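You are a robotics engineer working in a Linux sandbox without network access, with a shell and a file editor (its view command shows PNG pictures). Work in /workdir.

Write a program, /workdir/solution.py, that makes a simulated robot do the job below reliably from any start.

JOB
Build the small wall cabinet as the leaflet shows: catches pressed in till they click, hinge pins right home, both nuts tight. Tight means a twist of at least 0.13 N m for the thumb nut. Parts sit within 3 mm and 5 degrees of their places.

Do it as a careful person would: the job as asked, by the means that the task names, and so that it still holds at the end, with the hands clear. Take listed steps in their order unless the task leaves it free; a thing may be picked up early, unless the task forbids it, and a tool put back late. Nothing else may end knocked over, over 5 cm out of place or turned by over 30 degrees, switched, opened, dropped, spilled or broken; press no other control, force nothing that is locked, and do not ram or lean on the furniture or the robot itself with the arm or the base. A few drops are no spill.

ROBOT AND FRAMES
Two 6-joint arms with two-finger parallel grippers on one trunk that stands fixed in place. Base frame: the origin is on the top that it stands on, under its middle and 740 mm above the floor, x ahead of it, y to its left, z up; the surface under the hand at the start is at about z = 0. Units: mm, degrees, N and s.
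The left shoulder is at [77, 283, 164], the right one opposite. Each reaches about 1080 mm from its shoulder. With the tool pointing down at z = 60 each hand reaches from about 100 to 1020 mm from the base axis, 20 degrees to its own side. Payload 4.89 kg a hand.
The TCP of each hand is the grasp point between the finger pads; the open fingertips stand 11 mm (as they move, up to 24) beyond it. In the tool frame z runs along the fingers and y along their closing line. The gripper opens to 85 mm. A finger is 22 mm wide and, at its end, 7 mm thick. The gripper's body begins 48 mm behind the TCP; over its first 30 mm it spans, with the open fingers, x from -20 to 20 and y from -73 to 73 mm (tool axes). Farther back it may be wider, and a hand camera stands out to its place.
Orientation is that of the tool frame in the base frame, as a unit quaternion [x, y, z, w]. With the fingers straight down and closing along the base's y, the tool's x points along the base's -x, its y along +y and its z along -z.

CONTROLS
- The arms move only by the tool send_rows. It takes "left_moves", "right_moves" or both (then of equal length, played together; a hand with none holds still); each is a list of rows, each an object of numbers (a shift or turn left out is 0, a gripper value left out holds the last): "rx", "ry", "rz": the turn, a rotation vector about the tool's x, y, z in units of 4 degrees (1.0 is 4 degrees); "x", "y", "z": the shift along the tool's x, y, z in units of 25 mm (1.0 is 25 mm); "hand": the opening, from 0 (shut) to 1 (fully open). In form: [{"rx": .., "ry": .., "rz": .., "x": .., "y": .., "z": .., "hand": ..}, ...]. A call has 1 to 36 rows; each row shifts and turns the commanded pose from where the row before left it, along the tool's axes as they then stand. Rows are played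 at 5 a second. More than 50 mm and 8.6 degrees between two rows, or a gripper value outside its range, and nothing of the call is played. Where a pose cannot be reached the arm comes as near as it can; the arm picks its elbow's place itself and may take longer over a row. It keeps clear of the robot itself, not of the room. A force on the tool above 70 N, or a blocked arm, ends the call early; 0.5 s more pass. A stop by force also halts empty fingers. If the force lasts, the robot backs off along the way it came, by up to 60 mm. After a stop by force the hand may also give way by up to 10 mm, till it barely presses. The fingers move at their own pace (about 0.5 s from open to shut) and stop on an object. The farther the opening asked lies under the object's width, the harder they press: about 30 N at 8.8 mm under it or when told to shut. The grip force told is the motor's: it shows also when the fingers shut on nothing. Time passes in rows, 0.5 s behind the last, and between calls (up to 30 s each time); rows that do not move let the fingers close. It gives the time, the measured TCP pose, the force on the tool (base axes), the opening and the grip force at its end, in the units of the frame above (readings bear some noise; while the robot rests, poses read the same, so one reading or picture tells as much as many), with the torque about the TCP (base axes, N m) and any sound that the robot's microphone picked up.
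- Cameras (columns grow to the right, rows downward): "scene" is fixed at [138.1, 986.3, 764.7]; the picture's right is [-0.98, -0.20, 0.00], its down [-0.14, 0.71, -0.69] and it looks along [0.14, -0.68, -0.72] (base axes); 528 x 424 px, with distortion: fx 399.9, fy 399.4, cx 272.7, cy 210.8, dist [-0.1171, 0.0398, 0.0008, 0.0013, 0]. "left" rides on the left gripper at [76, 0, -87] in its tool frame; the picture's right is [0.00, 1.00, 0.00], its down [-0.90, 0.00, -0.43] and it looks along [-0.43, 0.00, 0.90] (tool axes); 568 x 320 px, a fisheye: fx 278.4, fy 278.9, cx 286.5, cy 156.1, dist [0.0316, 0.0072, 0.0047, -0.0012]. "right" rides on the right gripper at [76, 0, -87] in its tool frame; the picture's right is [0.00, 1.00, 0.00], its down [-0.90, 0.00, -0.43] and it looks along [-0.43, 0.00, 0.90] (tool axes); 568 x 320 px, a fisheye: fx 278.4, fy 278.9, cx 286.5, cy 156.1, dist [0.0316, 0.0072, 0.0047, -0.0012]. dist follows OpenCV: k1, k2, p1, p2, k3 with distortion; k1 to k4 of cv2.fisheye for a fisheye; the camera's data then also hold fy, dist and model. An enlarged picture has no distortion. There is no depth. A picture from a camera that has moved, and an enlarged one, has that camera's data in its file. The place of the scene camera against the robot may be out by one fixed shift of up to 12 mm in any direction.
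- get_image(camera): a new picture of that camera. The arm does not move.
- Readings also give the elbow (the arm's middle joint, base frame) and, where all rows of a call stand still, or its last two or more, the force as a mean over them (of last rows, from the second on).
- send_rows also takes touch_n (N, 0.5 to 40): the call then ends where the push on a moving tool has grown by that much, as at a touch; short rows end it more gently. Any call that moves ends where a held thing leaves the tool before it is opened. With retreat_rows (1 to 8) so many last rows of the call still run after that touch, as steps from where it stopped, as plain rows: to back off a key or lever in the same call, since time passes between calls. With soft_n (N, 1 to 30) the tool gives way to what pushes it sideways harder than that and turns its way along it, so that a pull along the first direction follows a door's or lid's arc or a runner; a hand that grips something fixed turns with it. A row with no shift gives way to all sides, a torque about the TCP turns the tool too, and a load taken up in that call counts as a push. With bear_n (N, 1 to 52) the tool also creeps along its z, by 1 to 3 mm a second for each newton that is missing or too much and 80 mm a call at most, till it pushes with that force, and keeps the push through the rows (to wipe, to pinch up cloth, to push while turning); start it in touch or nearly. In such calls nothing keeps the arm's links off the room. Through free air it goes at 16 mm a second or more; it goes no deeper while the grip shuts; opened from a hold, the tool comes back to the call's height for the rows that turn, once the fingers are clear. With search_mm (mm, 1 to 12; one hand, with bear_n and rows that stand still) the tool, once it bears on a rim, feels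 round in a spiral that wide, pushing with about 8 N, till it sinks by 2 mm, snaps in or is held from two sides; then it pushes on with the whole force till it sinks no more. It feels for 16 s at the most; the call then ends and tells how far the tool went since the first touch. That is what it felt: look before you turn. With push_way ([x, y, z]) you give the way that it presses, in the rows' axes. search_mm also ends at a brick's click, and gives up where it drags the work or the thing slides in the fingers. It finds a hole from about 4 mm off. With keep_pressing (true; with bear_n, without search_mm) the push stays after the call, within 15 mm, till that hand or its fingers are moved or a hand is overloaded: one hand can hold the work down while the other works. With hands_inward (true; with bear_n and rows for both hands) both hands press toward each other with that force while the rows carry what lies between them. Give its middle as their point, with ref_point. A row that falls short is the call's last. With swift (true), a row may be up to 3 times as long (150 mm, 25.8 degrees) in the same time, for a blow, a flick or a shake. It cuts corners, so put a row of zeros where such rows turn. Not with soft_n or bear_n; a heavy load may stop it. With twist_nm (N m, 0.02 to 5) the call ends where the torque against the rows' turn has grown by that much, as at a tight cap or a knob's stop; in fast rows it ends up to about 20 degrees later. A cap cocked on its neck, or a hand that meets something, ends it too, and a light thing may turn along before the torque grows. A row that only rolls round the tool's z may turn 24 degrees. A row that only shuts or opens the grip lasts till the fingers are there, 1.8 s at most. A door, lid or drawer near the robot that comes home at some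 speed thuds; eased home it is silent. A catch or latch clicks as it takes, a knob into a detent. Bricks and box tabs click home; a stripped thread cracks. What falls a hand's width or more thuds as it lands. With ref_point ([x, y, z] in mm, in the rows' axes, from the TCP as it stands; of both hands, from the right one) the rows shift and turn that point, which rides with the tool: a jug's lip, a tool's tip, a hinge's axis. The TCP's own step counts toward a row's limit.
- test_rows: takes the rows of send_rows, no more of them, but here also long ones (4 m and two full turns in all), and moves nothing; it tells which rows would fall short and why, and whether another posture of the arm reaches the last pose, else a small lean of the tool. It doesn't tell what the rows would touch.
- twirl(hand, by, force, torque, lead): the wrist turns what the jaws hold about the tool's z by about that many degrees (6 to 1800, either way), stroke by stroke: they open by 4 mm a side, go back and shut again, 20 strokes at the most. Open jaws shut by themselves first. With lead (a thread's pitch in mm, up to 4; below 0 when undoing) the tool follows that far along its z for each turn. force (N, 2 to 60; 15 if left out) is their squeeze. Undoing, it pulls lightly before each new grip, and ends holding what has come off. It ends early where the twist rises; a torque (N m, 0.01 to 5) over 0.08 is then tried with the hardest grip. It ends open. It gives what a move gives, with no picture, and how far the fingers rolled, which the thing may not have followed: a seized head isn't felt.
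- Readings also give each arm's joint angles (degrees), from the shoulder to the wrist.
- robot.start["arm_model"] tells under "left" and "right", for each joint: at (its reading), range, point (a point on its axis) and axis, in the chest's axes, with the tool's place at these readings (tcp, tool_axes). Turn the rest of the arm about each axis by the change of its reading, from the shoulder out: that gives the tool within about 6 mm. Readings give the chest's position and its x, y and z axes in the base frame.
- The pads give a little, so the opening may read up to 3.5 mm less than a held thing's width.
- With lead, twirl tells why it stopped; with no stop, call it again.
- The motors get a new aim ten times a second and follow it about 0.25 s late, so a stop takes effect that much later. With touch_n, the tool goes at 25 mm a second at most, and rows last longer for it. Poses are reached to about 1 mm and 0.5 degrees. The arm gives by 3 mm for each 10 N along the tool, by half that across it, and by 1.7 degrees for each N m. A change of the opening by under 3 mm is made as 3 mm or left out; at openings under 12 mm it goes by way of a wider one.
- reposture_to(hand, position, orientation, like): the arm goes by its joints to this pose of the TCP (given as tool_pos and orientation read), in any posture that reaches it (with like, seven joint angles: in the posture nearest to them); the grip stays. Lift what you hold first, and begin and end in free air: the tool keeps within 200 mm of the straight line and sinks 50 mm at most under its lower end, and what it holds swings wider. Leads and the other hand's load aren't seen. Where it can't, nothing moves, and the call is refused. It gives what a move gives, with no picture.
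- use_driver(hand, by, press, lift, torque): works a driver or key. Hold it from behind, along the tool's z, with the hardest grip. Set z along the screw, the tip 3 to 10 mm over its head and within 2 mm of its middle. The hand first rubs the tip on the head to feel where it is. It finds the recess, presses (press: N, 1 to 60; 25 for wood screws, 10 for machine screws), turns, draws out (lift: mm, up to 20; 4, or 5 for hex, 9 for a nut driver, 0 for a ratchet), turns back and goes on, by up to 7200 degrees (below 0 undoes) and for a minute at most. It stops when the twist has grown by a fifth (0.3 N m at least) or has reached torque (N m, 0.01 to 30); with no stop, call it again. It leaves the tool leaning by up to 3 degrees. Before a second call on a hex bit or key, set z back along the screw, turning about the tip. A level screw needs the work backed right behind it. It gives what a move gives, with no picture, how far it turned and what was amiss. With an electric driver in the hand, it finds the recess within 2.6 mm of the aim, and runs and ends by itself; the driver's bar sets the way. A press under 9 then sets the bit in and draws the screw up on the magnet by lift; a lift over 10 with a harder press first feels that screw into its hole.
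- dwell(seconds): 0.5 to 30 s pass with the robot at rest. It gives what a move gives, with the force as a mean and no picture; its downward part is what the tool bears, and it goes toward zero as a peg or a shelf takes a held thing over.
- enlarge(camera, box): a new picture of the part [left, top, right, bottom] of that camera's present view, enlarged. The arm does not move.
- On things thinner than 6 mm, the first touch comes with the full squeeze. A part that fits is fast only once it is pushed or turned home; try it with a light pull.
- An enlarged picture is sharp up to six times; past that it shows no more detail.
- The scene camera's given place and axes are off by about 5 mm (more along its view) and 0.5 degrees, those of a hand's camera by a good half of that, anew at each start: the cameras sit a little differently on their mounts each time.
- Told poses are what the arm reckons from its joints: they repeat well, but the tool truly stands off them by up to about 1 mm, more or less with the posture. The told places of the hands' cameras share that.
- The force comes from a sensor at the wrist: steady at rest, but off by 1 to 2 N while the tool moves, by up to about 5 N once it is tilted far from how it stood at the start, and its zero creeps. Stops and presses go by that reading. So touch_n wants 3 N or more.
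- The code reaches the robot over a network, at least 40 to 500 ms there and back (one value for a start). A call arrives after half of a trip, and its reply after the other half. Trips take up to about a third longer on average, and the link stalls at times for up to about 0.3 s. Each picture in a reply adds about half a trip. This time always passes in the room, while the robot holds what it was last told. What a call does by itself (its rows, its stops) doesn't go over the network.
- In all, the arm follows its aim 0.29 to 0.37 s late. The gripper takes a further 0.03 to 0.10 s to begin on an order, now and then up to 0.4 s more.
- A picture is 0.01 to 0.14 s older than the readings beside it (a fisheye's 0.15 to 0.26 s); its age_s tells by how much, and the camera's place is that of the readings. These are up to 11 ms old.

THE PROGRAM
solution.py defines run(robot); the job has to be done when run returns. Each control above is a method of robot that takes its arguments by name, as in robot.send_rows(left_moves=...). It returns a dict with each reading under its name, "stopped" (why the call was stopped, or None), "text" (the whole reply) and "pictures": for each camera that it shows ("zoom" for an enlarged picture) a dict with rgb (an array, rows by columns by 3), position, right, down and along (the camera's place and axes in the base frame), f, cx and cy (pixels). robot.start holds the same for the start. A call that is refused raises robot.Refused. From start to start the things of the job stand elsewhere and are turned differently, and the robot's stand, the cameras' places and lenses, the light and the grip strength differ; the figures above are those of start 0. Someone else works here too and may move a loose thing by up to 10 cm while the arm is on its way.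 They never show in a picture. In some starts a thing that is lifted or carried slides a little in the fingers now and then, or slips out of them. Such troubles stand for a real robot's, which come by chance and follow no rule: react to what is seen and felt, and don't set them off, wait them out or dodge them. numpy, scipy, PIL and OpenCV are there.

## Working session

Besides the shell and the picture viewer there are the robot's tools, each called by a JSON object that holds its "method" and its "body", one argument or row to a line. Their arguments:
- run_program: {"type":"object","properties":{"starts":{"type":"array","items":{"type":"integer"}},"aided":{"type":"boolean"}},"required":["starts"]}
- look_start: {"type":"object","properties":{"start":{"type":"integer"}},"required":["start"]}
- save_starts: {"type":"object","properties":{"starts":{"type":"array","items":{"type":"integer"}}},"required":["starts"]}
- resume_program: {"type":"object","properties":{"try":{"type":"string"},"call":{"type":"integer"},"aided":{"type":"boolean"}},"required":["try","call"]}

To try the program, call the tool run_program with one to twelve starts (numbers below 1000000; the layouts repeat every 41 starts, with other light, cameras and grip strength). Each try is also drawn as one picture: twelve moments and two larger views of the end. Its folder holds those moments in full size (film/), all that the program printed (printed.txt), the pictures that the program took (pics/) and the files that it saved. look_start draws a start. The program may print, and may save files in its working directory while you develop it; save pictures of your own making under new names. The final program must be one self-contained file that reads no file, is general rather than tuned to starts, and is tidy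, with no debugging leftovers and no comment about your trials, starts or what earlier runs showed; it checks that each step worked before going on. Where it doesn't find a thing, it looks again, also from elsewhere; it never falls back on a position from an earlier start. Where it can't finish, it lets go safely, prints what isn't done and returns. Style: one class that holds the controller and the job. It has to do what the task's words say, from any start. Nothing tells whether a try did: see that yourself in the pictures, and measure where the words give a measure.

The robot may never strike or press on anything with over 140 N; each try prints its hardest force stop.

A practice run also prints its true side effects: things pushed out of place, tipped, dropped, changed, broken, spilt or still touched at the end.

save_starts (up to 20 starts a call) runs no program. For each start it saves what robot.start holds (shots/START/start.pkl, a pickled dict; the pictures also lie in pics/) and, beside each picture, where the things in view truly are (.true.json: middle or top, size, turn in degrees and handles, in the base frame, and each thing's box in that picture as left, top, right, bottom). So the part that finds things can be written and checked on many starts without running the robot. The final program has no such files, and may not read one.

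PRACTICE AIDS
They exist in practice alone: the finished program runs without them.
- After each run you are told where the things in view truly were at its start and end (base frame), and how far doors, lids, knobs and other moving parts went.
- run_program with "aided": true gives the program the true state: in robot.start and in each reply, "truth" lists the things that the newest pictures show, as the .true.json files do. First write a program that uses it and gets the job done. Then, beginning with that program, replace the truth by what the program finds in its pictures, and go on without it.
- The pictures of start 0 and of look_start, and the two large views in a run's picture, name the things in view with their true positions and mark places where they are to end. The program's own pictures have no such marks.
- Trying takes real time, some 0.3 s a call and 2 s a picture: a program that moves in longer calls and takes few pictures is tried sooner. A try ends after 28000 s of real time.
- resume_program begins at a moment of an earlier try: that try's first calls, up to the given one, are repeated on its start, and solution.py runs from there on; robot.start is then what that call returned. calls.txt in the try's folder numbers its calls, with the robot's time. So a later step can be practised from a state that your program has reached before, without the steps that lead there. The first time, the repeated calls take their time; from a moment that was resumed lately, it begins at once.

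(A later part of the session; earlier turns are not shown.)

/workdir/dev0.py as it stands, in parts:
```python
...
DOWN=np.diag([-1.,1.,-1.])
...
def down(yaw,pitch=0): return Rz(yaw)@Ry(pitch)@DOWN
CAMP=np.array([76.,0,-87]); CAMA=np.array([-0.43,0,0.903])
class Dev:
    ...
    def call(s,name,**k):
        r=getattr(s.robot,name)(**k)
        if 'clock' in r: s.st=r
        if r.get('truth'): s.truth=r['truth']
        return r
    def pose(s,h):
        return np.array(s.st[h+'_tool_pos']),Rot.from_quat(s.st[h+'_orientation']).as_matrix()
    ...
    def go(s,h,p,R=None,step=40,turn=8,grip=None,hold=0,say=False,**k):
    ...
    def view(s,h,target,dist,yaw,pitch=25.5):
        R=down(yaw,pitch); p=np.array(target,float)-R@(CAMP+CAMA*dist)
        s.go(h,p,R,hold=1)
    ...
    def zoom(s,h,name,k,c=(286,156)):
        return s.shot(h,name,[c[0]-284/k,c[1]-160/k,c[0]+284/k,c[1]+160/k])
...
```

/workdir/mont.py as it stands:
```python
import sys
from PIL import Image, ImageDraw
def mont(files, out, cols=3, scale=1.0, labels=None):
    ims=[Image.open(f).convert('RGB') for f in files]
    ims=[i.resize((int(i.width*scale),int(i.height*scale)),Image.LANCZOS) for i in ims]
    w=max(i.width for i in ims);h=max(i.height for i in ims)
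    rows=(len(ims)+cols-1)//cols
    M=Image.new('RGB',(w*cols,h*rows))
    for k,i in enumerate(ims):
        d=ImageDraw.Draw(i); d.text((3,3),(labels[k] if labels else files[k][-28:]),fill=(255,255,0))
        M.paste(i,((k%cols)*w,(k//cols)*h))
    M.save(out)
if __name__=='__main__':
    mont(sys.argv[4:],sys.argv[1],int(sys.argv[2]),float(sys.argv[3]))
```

{"method": "run_program", "body": {
  "starts": [9],
  "aided": true
}}

```text
start 9: the program ran to its end; ended at 14 s after 25 calls; force stops 0; side effects: none; picture: runs/006_start9/film.png
truly, at the start (base frame, mm): small cabinet middle [409.0, 181.0, 46.0], turned -91.0 degrees; slotted shelf middle [410.0, -74.0, 42.0], turned 5.0 degrees; slotted shelf middle [413.0, -109.0, 42.0], turned 5.0 degrees; long divider middle [407.0, -39.0, 35.0], turned 5.0 degrees; guard rail middle [417.0, -144.0, 22.0], turned -85.0 degrees; guard rail middle [420.0, -179.0, 22.0], turned -85.0 degrees; guard rail middle [423.0, -214.0, 22.0], turned -85.0 degrees; small cabinet door middle [435.0, 562.0, 51.0], turned -170.0 degrees; hinge pin middle [206.0, 365.0, 24.0], turned 15.0 degrees; spacer middle [130.0, 142.0, 10.0], turned -134.0 degrees; hinge pin middle [204.0, 44.0, 24.0], turned 164.0 degrees; spacer middle [256.0, 39.0, 10.0], turned 155.0 degrees; pull bar middle [314.0, -342.0, 4.0], turned 19.0 degrees; magnet catch middle [205.0, 222.0, 12.0], turned -90.0 degrees; thumb nut middle [131.0, 247.0, 9.0], turned -122.0 degrees; magnet catch middle [103.0, 70.0, 7.0], turned -138.0 degrees
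truly, at the end (base frame, mm): small cabinet middle [409.0, 181.0, 46.0], turned -91.0 degrees; slotted shelf middle [410.0, -74.0, 42.0], turned 5.0 degrees; slotted shelf middle [413.0, -109.0, 42.0], turned 5.0 degrees; long divider middle [407.0, -39.0, 35.0], turned 5.0 degrees; guard rail middle [417.0, -144.0, 22.0], turned -85.0 degrees; guard rail middle [420.0, -179.0, 22.0], turned -85.0 degrees; guard rail middle [423.0, -214.0, 22.0], turned -85.0 degrees; small cabinet door middle [435.0, 562.0, 51.0], turned -170.0 degrees; hinge pin middle [206.0, 365.0, 24.0], turned 15.0 degrees; spacer middle [130.0, 142.0, 10.0], turned -134.0 degrees; hinge pin middle [204.0, 44.0, 24.0], turned 164.0 degrees; spacer middle [256.0, 39.0, 10.0], turned 155.0 degrees; pull bar middle [314.0, -342.0, 4.0], turned 19.0 degrees; magnet catch middle [205.0, 222.0, 12.0], turned -90.0 degrees; thumb nut middle [131.0, 247.0, 9.0], turned -122.0 degrees; magnet catch middle [103.0, 70.0, 7.0], turned -138.0 degrees
```

```bash
cd /workdir; ls runs/006_start9 | head -8; ls runs/006_start9/*/ | head -30; python3 mont.py view/a.png 3 1 runs/006_start9/leafs{0,2,4,1,3,5}.png runs/006_start9/{leaf,cab,cabz}.png
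```

```text
cab.pkl
cab.png
cabz.pkl
cabz.png
calls.txt
film
film.png
leaf.pkl
runs/006_start9/film/:
00_0s.png
01_0s.png
02_7s.png
03_7s.png
04_7s.png
05_7s.png
06_13s.png
07_13s.png
08_13s.png
09_13s.png
10_14s.png
11_14s.png

runs/006_start9/pics/:
000_left.json
000_left.png
000_right.json
000_right.png
000_scene.json
000_scene.png
003_zoom.json
003_zoom.png
004_zoom.json
004_zoom.png
005_zoom.json
005_zoom.png
006_zoom.json
006_zoom.png
007_zoom.json
```

View /workdir/view/a.png

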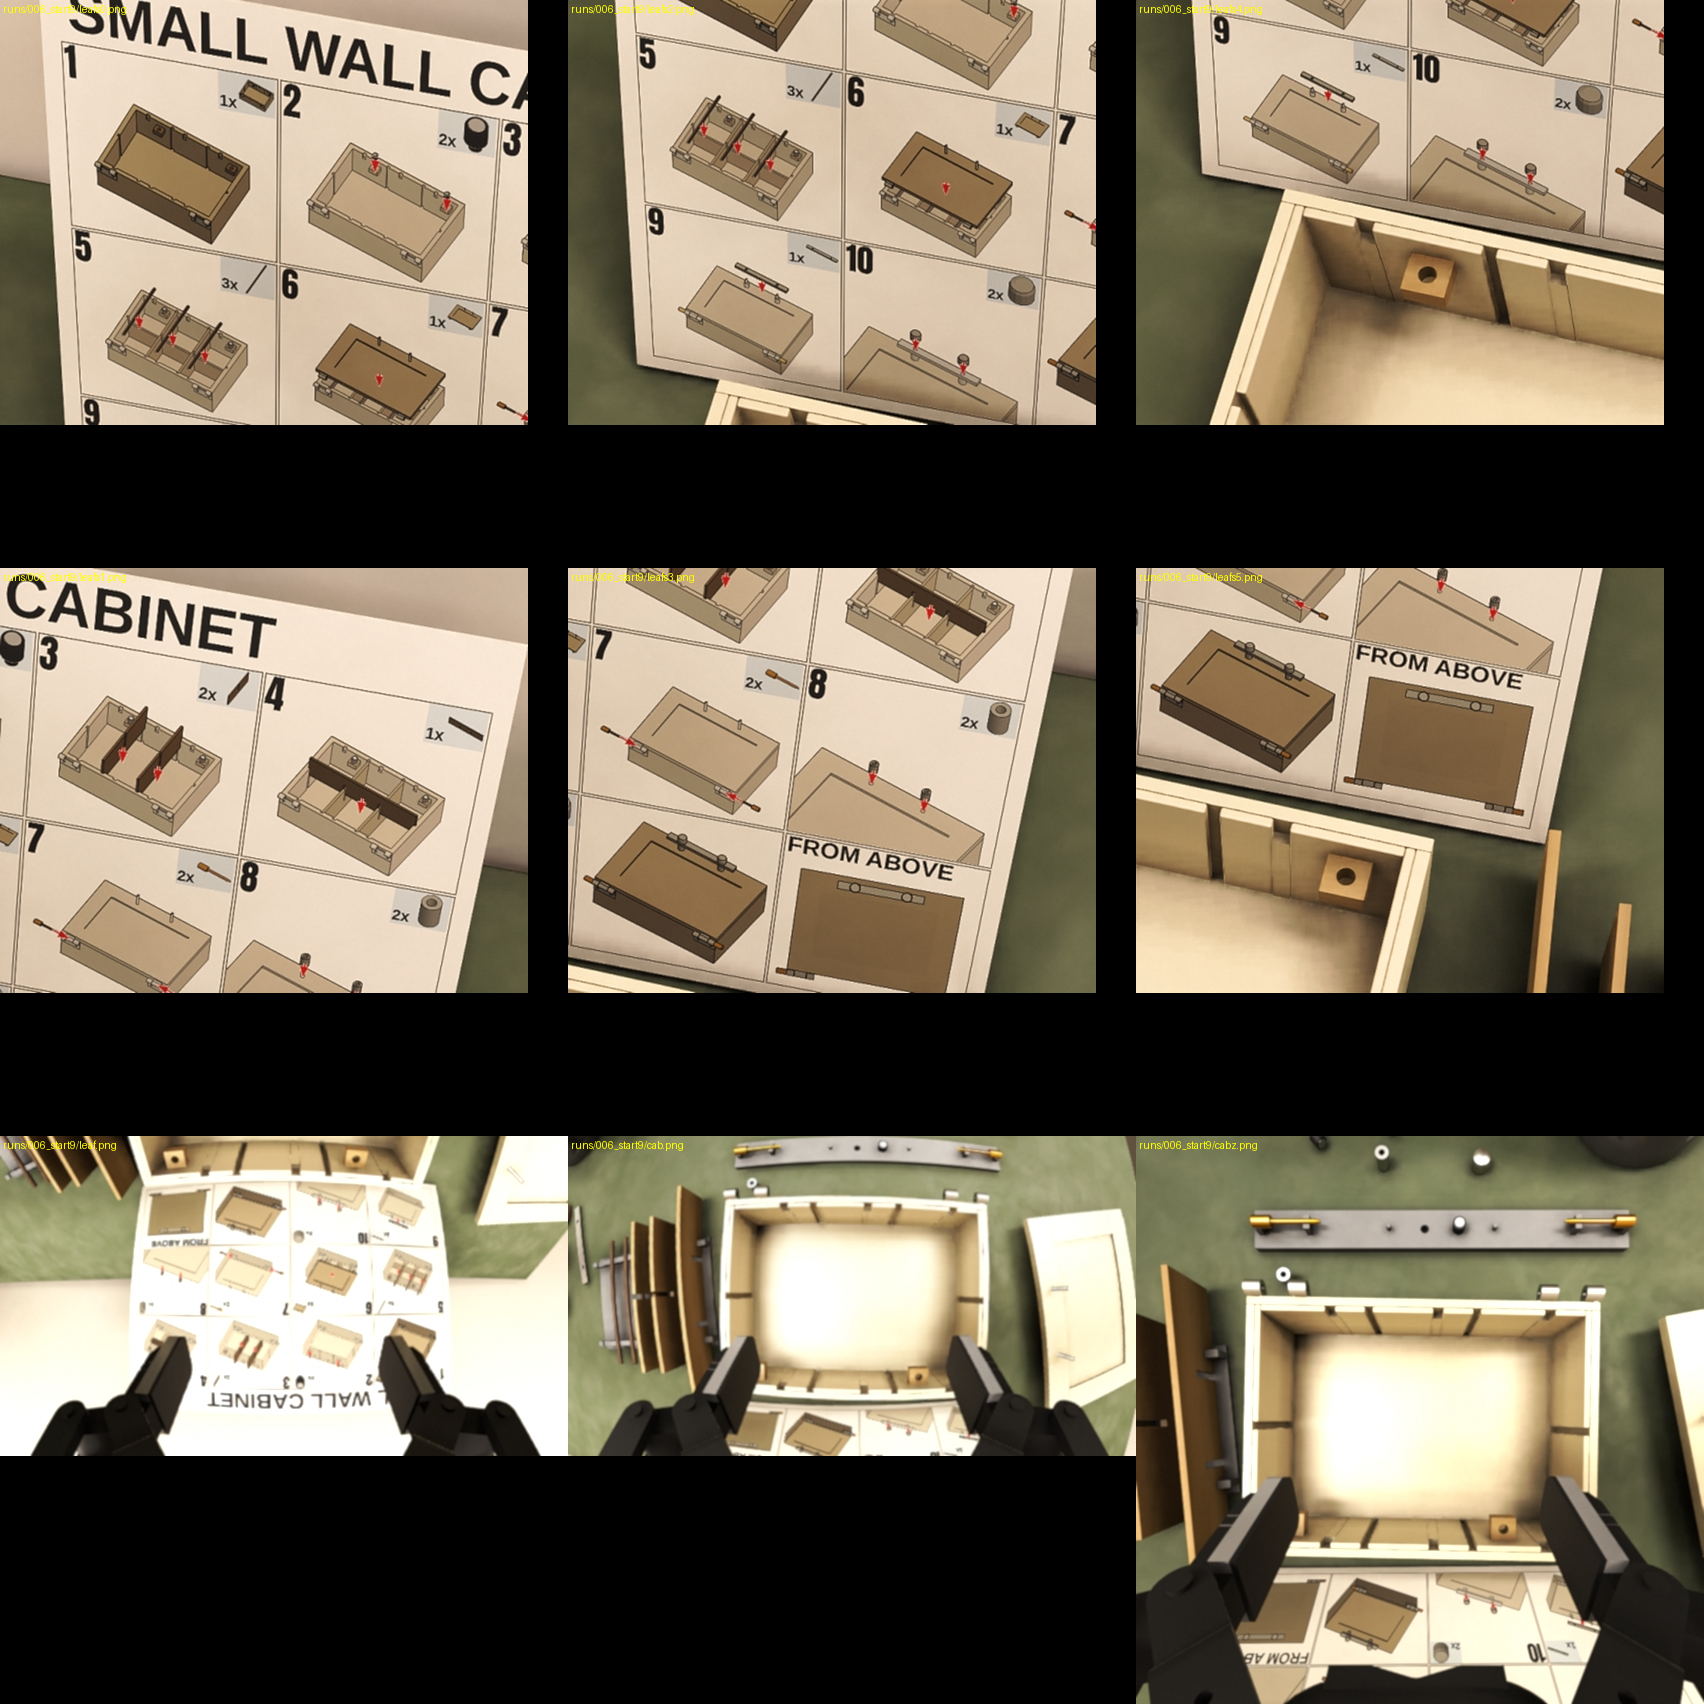

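```bash
cd /workdir; cat > exp.py <<'E'
def run(robot):
    d=Dev(robot)
    d.go('left',[500,450,420]); d.go('right',[503,-387,385])
    L='left'
    def v(h,name,t,dist,yaw,pitch,k):
        d.view(h,t,dist,yaw,pitch); d.zoom(h,name,k)
    v(L,'door_top',[435,562,55],400,10,25.5,2)
    v(L,'door_stud',[440,480,55],260,-80,-15,3)
    v(L,'door_kn',[430,670,40],260,-80,-15,2.5)
    v(L,'door_side',[430,562,30],420,-20,-35,2.2)
    d.go(L,[420,300,330],down(0))
    v(L,'cab_top',[409,181,92],330,0,25.5,1.8)
    v(L,'cab_far',[505,181,60],330,0,-15,2)
    v(L,'cab_block',[505,260,50],250,0,0,5)
    v(L,'cab_kn',[295,305,92],230,0,25.5,5)
    v(L,'cab_kn2',[295,305,92],230,-80,-35,5)
    v(L,'cab_kn3',[295,305,92],230,-20,-20,5)
    v(L,'cab_end',[409,35,60],330,-90,-15,2.5)
    d.go(L,[420,300,330],down(0))
    v(L,'pin',[206,365,24],230,-90,25.5,5)
    v(L,'pin2',[206,365,24],260,150,-10,5)
    v(L,'mc',[205,222,12],230,-90,-20,6)
    v(L,'nut',[131,247,9],230,-120,-15,6)
    v(L,'sp',[130,142,10],230,-120,-15,6)
    v(L,'mc2',[103,70,7],230,-120,15,6)
    d.go(L,[420,300,330],down(0));d.go('left',[500,450,420]);
    R='right'
    v(R,'rack_top',[410,-110,40],380,0,25.5,2)
    v(R,'rack_side',[410,-110,40],380,95,-30,2.2)
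    v(R,'rack_end',[330,-110,30],300,5,-25,2.5)
    v(R,'bar',[314,-342,4],260,110,25.5,3)
E
cat dev0.py exp.py > solution.py
```

```text
(no output)
```

{"method": "run_program", "body": {
  "starts": [9],
  "aided": true
}}

```text
start 9: the program ran to its end; ended at 52 s after 48 calls; force stops 0; side effects: none; picture: runs/007_start9/film.png
truly, at the start (base frame, mm): small cabinet middle [409.0, 181.0, 46.0], turned -91.0 degrees; slotted shelf middle [410.0, -74.0, 42.0], turned 5.0 degrees; slotted shelf middle [413.0, -109.0, 42.0], turned 5.0 degrees; long divider middle [407.0, -39.0, 35.0], turned 5.0 degrees; guard rail middle [417.0, -144.0, 22.0], turned -85.0 degrees; guard rail middle [420.0, -179.0, 22.0], turned -85.0 degrees; guard rail middle [423.0, -214.0, 22.0], turned -85.0 degrees; small cabinet door middle [435.0, 562.0, 51.0], turned -170.0 degrees; hinge pin middle [206.0, 365.0, 24.0], turned 15.0 degrees; spacer middle [130.0, 142.0, 10.0], turned -134.0 degrees; hinge pin middle [204.0, 44.0, 24.0], turned 164.0 degrees; spacer middle [256.0, 39.0, 10.0], turned 155.0 degrees; pull bar middle [314.0, -342.0, 4.0], turned 19.0 degrees; magnet catch middle [205.0, 222.0, 12.0], turned -90.0 degrees; thumb nut middle [131.0, 247.0, 9.0], turned -122.0 degrees; magnet catch middle [103.0, 70.0, 7.0], turned -138.0 degrees
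truly, at the end (base frame, mm): small cabinet middle [409.0, 181.0, 46.0], turned -91.0 degrees; slotted shelf middle [410.0, -74.0, 42.0], turned 5.0 degrees; slotted shelf middle [413.0, -109.0, 42.0], turned 5.0 degrees; long divider middle [407.0, -39.0, 35.0], turned 5.0 degrees; guard rail middle [417.0, -144.0, 22.0], turned -85.0 degrees; guard rail middle [420.0, -179.0, 22.0], turned -85.0 degrees; guard rail middle [423.0, -214.0, 22.0], turned -85.0 degrees; small cabinet door middle [435.0, 562.0, 51.0], turned -170.0 degrees; hinge pin middle [206.0, 365.0, 24.0], turned 15.0 degrees; hinge pin middle [204.0, 44.0, 24.0], turned 164.0 degrees; pull bar middle [314.0, -342.0, 4.0], turned 19.0 degrees; thumb nut middle [131.0, 247.0, 9.0], turned -122.0 degrees; magnet catch middle [103.0, 70.0, 7.0], turned -138.0 degrees; thumb nut middle [87.0, 152.0, 9.0], turned -21.0 degrees; red jam jar middle [340.0, -421.0, 40.0], turned -90.0 degrees; glass lid middle [248.0, -421.0, 7.0], turned -90.0 degrees
7.9, 229.4] [0.318, 0.921, -0.103, 0.198] F [0.1, 0.3, 0.0] T [-0.04, 0.04, -0.01] w 85.2 0.0 | left hand out of reach, approached as far as the arm can: row 1 (row 1: the arm would meet the robot's body; short by 34.0 mm and 5.0 degrees)
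go [409.   153.26 246.74] | t 24.9 [296.6, 432.4, 231.0] [0.341, 0.914, -0.101, 0.197] F [0.6, -0.6, -0.2] T [0.07, 0.1, -0.01] w 85.2 0.0 | left hand out of reach, approached as far as the arm can: row 1 (row 1: the arm would meet the robot's body; short by 24.0 mm and 4.0 degrees)
go [420 300 330] | t 26.1 [296.5, 432.7, 231.0] [0.341, 0.914, -0.101, 0.198] F [0.7, -0.4, 0.0] T [0.06, 0.13, -0.02] w 85.2 0.0 | left hand out of reach, approached as far as the arm can: row 1 (row 1: the arm would meet the robot's body; short by 34.0 mm and 8.0 degrees)
go [206.   333.71 142.79] | t 27.0 [296.5, 432.7, 231.0] [0.341, 0.914, -0.101, 0.198] F [0.7, -0.4, -0.1] T [0.05, 0.11, -0.02] w 85.2 0.1 | left hand out of reach, approached as far as the arm can: row 1 (row 1: the arm would meet the robot's body; short by 18.0 mm and 8.0 degrees)
go [258.76 334.54 163.32] | t 28.6 [293.7, 425.2, 225.9] [0.444, 0.869, -0.109, 0.191] F [0.2, -0.2, -0.3] T [0.0, 0.04, -0.01] w 85.2 0.0 | left hand out of reach, approached as far as the arm can: row 3 (row 3: the arm would meet the robot's body; short by 6.0 mm and 8.0 degrees)
go [205.   284.8  117.58] | t 29.8 [293.8, 425.2, 225.9] [0.444, 0.869, -0.109, 0.191] F [0.0, -0.1, -0.3] T [-0.01, 0.02, 0.0] w 85.2 0.0 | left hand out of reach, approached as far as the arm can: row 1 (row 1: the arm would meet the robot's body; short by 40.0 mm and 7.0 degrees)
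go [157.68 293.21 119.65] | t 31.0 [293.8, 425.2, 225.9] [0.444, 0.869, -0.109, 0.191] F [0.0, -0.5, -0.3] T [0.05, 0.02, 0.01] w 85.2 0.0 | left hand out of reach, approached as far as the arm can: row 1 (row 1: the arm would meet the robot's body; short by 24.0 mm and 7.0 degrees)
go [156.68 188.21 120.65] | t 32.2 [293.8, 425.2, 225.9] [0.444, 0.869, -0.109, 0.191] F [-0.1, 0.1, -0.2] T [-0.01, 0.0, 0.0] w 85.2 0.0 | left hand out of reach, approached as far as the arm can: row 1 (row 1: the arm would meet the robot's body; short by 33.0 mm and 7.0 degrees)
go [ 98.44  62.1  129.5 ] | t 33.4 [293.8, 425.2, 225.9] [0.444, 0.869, -0.109, 0.191] F [-0.1, -0.1, 0.0] T [0.02, 0.01, 0.0] w 85.2 0.1 | left hand out of reach, approached as far as the arm can: row 1 (row 1: the arm would meet the robot's body; short by 39.0 mm and 7.0 degrees)
```

```bash
cd /workdir; cut -c1-330 runs/007_start9/printed.txt | head -8;  python3 mont.py view/a.png 3 1 runs/007_start9/{door_top,door_stud,door_kn,door_side,cab_top,cab_far,cab_block,cab_kn,rack_top,rack_side,rack_end,bar}.png
```

```text
go [420 300 330] | t 16.2 [297.5, 486.6, 265.8] [0.092, 0.982, -0.029, 0.16] F [0.2, 0.9, -0.3] T [-0.14, 0.03, -0.04] w 85.2 0.0 | left hand out of reach, approached as far as the arm can: row 6 (row 6: the arm would meet the robot's body; short by 36.0 mm and 3.0 degrees)
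go [440.35 181.   310.81] | t 17.1 [297.6, 486.7, 265.8] [0.092, 0.982, -0.029, 0.161] F [-0.1, 1.2, -0.2] T [-0.17, 0.0, -0.04] w 85.2 0.0 | left hand out of reach, approached as far as the arm can: row 1 (row 1: the arm would meet the robot's body; short by 38.0 mm and 5.0 degrees)
go [386.74 181.   246.74] | t 18.3 [297.6, 486.7, 265.8] [0.092, 0.982, -0.029, 0.161] F [0.2, 0.7, -0.5] T [-0.11, 0.03, -0.03] w 85.2 0.2 | left hand out of reach, approached as far as the arm can: row 1 (row 1: the arm would meet the robot's body; short by 40.0 mm and 1.0 degrees)
go [473.5  260.   188.75] | t 19.5 [297.6, 486.7, 265.7] [0.092, 0.982, -0.029, 0.161] F [0.1, 0.6, -0.2] T [-0.12, 0.02, -0.02] w 85.2 0.1 | left hand out of reach, approached as far as the arm can: row 1 (row 1: the arm would meet the robot's body; short by 37.0 mm and 3.0 degrees)
go [326.29 305.   210.79] | t 20.7 [297.6, 486.7, 265.8] [0.092, 0.982, -0.029, 0.161] F [0.4, 0.9, -0.2] T [-0.14, 0.07, -0.04] w 85.2 0.0 | left hand out of reach, approached as far as the arm can: row 1 (row 1: the arm would meet the robot's body; short by 32.0 mm and 8.0 degrees)
go [279.72 391.65 177.73] | t 22.5 [290.5, 447.8, 229.4] [0.319, 0.921, -0.103, 0.199] F [0.2, 0.2, 0.5] T [0.0, 0.08, -0.01] w 85.2 0.1 | left hand out of reach, approached as far as the arm can: row 4 (row 4: the arm would meet the robot's body; short by 5.0 mm and 2.0 degrees)
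go [235.99 326.48 197.58] | t 23.7 [290.5, 447.9, 229.4] [0.318, 0.921, -0.103, 0.198] F [0.1, 0.3, 0.0] T [-0.04, 0.04, -0.01] w 85.2 0.0 | left hand out of reach, approached as far as the arm can: row 1 (row 1: the arm would meet the robot's body; short by 34.0 mm and 5.0 degrees)
go [409.   153.26 246.74] | t 24.9 [296.6, 432.4, 231.0] [0.341, 0.914, -0.101, 0.197] F [0.6, -0.6, -0.2] T [0.07, 0.1, -0.01] w 85.2 0.0 | left hand out of reach, approached as far as the arm can: row 1 (row 1: the arm would meet the robot's body; short by 24.0 mm and 4.0 degrees)
```

View /workdir/view/a.png

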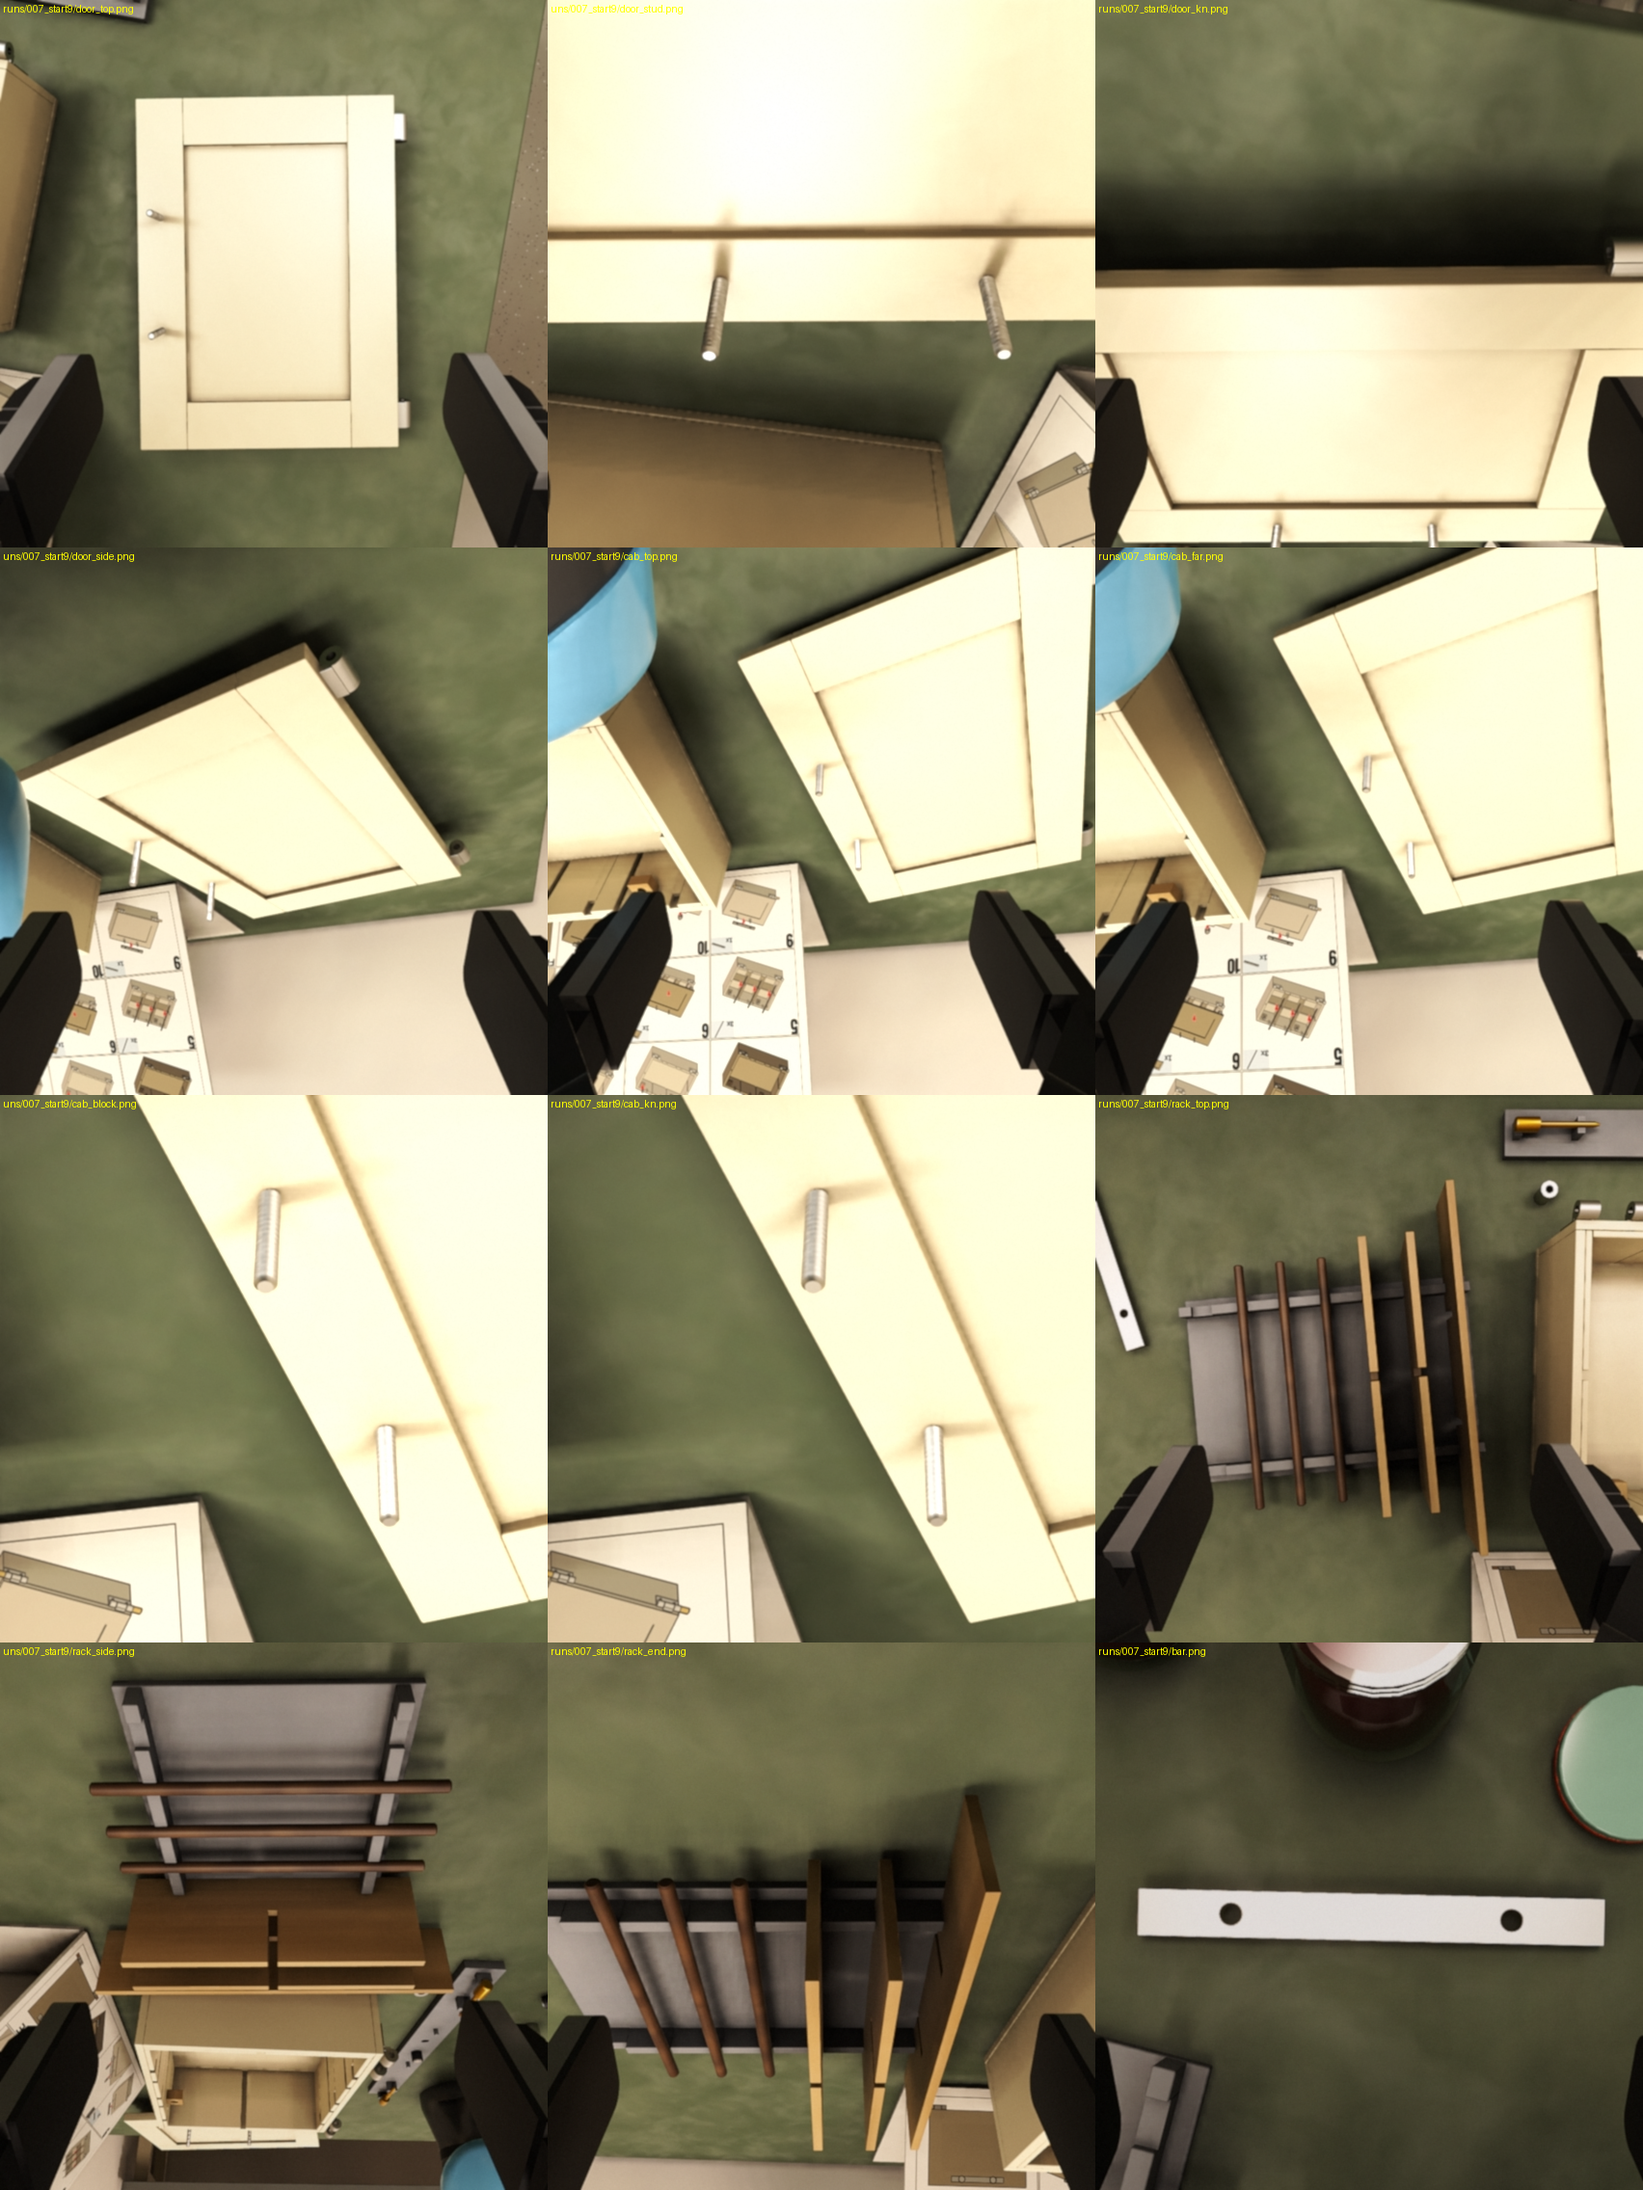

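```bash
cd /workdir; cat >> dev0.py <<'E'
MIR=np.diag([1.,-1,1])
def ik(hand,p,R,flip=False):
    p=np.array(p,float)
    if hand=='right': p=MIR@p; R=MIR@R@MIR
    B=np.array([60,420,164.]); Z=np.array([0,0,1.]); t=R[:,2]; W=p-241.8*t; d=W-B; rho=np.hypot(*d[:2])
    if rho<=134: return None
    phi=np.arctan2(d[1],d[0])+np.arcsin(134/rho)
    u=np.array([np.cos(phi),np.sin(phi),0]); v=np.cross(Z,u)
    n=np.hypot(t@u,t[2]); sg=-1 if flip else 1
    a=sg*(-t[2]*u+(t@u)*Z)/n
    w2=W-100*a; r,h=(w2-B)@u,(w2-B)[2]
    c=(r*r+h*h-425**2-392**2)/(2*425*392)
    if abs(c)>1: return None
    q4=np.arccos(c); q2=np.arctan2(r,h)-np.arctan2(392*np.sin(q4),425+392*c)
    q5=np.degrees(q2+q4-np.arctan2(a@u,a[2]))+90; q5=(q5+76)%360-76
    x=R[:,0]
    return np.array([-np.degrees(phi),np.degrees(q2),0,np.degrees(q4),q5,sg*np.degrees(np.arctan2(n,-t@v)),np.degrees(np.arctan2(x@np.cross(t,a),-x@a))])
def split(R):
    t=R[:,2]; ax=np.cross([0,0,-1.],t); n=np.linalg.norm(ax)
    rv=ax/n*np.arctan2(n,-t[2]) if n>1e-9 else np.zeros(3)
    Y=Rot.from_rotvec(-rv).as_matrix()@R@DOWN
    return rv,np.degrees(np.arctan2(Y[1,0],Y[0,0]))
def polar(hand,p0,R0,p1,R1):
    B=np.array([60,420 if hand=='left' else -420]); (t0,y0),(t1,y1)=split(R0),split(R1)
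    a=[np.array([np.arctan2(*(p[:2]-B)[::-1]),np.linalg.norm(p[:2]-B),p[2]]) for p in (p0,p1)]
    for dy in sorted([(y1-y0+180)%360-180+k for k in(0,360,-360)],key=abs):
        n=int(max(abs(dy)+np.degrees(np.linalg.norm(t1-t0)),1)/8+1); n=max(n,int((abs(a[1][0]-a[0][0])*max(a[0][1],a[1][1])+np.linalg.norm((a[1]-a[0])[1:]))/45+1))
        out=[]
        for f in np.linspace(0,1,n+1):
            b=a[0]+(a[1]-a[0])*f
            out.append((np.array([B[0]+b[1]*np.cos(b[0]),B[1]+b[1]*np.sin(b[0]),b[2]]),Rot.from_rotvec(t0+(t1-t0)*f).as_matrix()@down(y0+dy*f)))
        q=[ik(hand,*o) for o in out]
        if any(k is None for k in q): continue
        q7=np.array([k[6] for k in q])
        if np.abs(np.diff(q7)).max()<90 and np.abs(q7[1:]).max()<175: return out
    return None
def _travel(s,h,p,R,grip=None,hold=1):
    path=polar(h,*s.pose(h),np.array(p,float),R)
    if path is None: print('NO PATH',h,p); return False
    rows=[]
    for a,b in zip(path,path[1:]): rows+=s.rows(*a,*b,49,8.5)
    rows+=[{}]*hold
    if grip is not None: rows[0]['hand']=grip/85
    for i in range(0,len(rows),36):
        t=s.robot.test_rows(**{h+'_moves':rows[i:i+36]})['text']
        if t!='every row is in reach': print('TEST',h,np.array(p),t[:200]); return False
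        r=s.call('send_rows',**{h+'_moves':rows[i:i+36]})
        if r['stopped']: print('STOP',r['stopped']); return False
    return True
Dev.travel=_travel
def _view(s,h,target,dist,yaw,pitch=25.5):
    R=down(yaw,pitch); p=np.array(target,float)-R@(CAMP+CAMA*dist)
    return s.travel(h,p,R)
Dev.view=_view
E
cat > t.py <<'E'
exec(open('dev0.py').read())
import glob
for f in sorted(glob.glob('runs/007_start9/*.pkl'))[::3]:
    st=pickle.load(open(f,'rb'))['st']
    for h in('left','right'):
        print(h,ik(h,st[h+'_tool_pos'],Rot.from_quat(st[h+'_orientation']).as_matrix())-np.array(st[h+'_joint angles']),end=' ')
    print()
E
python3 t.py
cat > exp.py <<'E'
def run(robot):
    d=Dev(robot); L='left';R='right'
    d.travel(L,[250,850,400],down(80))
    def v(h,name,t,dist,yaw,pitch,k):
        if d.view(h,t,dist,yaw,pitch): d.zoom(h,name,k)
        else: print('no',name)
    d.travel(R,[400,0,300],down(0))
    v(R,'cab_top',[409,181,92],330,0,25.5,1.8)
    v(R,'cab_top2',[409,181,92],330,179,25.5,1.8)
    v(R,'cab_far',[505,181,60],330,0,-15,2)
    v(R,'cab_block',[505,260,50],230,0,0,5)
    v(R,'cab_kn',[295,60,92],210,0,25.5,5)
    v(R,'cab_kn2',[295,45,92],230,90,-45,6)
    v(R,'cab_kn3',[295,60,92],230,0,-25,5)
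    v(R,'cab_end',[409,325,60],300,90,-20,2.5)
    d.travel(R,[300,0,300],down(90))
    v(R,'pin',[204,44,24],210,90,25.5,4)
    v(R,'pin2',[204,44,24],260,0,-25,5)
    v(R,'tray',[205,200,12],260,90,-20,4)
    v(R,'nut',[131,247,9],230,90,-25,6)
    v(R,'sp',[130,142,10],230,90,-25,6)
    v(R,'mc2',[103,70,7],210,42,25.5,6)
    v(R,'mc3',[103,70,7],230,132,-15,6)
E
cat dev0.py exp.py > solution.py
```

```text
left [-0.03  0.01  0.   -0.01 -0.01 -0.02 -0.04] right [-0.09 -0.01  0.    0.11  0.1  -0.06 -0.09] 
left [ 0.08  0.03  0.   -0.05  0.02  0.07  0.05] right [0.07 0.04 0.   0.03 0.08 0.   0.09] 
left [-0.05  0.05  0.    0.12  0.08  0.    0.08] right [0.09 0.06 0.   0.02 0.08 0.   0.11] 
left [ 0.04 -0.05  0.    0.02  0.12 -0.07  0.03] right [0.05 0.04 0.   0.03 0.08 0.   0.16] 
left [ 0.03 -0.06  0.    0.06  0.05  0.02 -0.02] right [0.09 0.05 0.   0.03 0.08 0.   0.1 ] 
left [-0.08 -0.03  0.    0.05  0.02 -0.03  0.  ] right [0.07 0.04 0.   0.03 0.08 0.   0.09] 
left [-0.02  0.01  0.   -0.01 -0.01 -0.02 -0.03] right [-0.01  0.02  0.    0.02  0.08 -0.04  0.04] 
```

{"method": "run_program", "body": {
  "starts": [9],
  "aided": true
}}

```text
start 9: the program ran to its end; ended at 68 s after 51 calls; force stops 0; side effects: none; picture: runs/008_start9/film.png
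truly, at the start (base frame, mm): small cabinet middle [409.0, 181.0, 46.0], turned -91.0 degrees; slotted shelf middle [410.0, -74.0, 42.0], turned 5.0 degrees; slotted shelf middle [413.0, -109.0, 42.0], turned 5.0 degrees; long divider middle [407.0, -39.0, 35.0], turned 5.0 degrees; guard rail middle [417.0, -144.0, 22.0], turned -85.0 degrees; guard rail middle [420.0, -179.0, 22.0], turned -85.0 degrees; guard rail middle [423.0, -214.0, 22.0], turned -85.0 degrees; small cabinet door middle [435.0, 562.0, 51.0], turned -170.0 degrees; hinge pin middle [206.0, 365.0, 24.0], turned 15.0 degrees; spacer middle [130.0, 142.0, 10.0], turned -134.0 degrees; hinge pin middle [204.0, 44.0, 24.0], turned 164.0 degrees; spacer middle [256.0, 39.0, 10.0], turned 155.0 degrees; pull bar middle [314.0, -342.0, 4.0], turned 19.0 degrees; magnet catch middle [205.0, 222.0, 12.0], turned -90.0 degrees; thumb nut middle [131.0, 247.0, 9.0], turned -122.0 degrees; magnet catch middle [103.0, 70.0, 7.0], turned -138.0 degrees
truly, at the end (base frame, mm): small cabinet middle [409.0, 181.0, 46.0], turned -91.0 degrees; slotted shelf middle [410.0, -74.0, 42.0], turned 5.0 degrees; slotted shelf middle [413.0, -109.0, 42.0], turned 5.0 degrees; long divider middle [407.0, -39.0, 35.0], turned 5.0 degrees; guard rail middle [417.0, -144.0, 22.0], turned -85.0 degrees; guard rail middle [420.0, -179.0, 22.0], turned -85.0 degrees; guard rail middle [423.0, -214.0, 22.0], turned -85.0 degrees; small cabinet door middle [435.0, 562.0, 51.0], turned -170.0 degrees; hinge pin middle [206.0, 365.0, 24.0], turned 15.0 degrees; spacer middle [130.0, 142.0, 10.0], turned -134.0 degrees; hinge pin middle [204.0, 44.0, 24.0], turned 164.0 degrees; spacer middle [256.0, 39.0, 10.0], turned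 155.0 degrees; pull bar middle [314.0, -342.0, 4.0], turned 19.0 degrees; magnet catch middle [205.0, 222.0, 12.0], turned -90.0 degrees; thumb nut middle [131.0, 247.0, 9.0], turned -122.0 degrees; magnet catch middle [103.0, 70.0, 7.0], turned -138.0 degrees
```

```bash
cd /workdir; cut -c1-330 runs/008_start9/printed.txt | head -8;  python3 mont.py view/a.png 3 1 $(ls runs/008_start9/{cab_top,cab_top2,cab_far,cab_block,cab_kn,cab_kn2,cab_kn3,cab_end,pin}.png 2>/dev/null); python3 mont.py view/b.png 3 1 $(ls runs/008_start9/{pin2,tray,nut,sp,mc2,mc3}.png 2>/dev/null)
```

```text
(no output)
```

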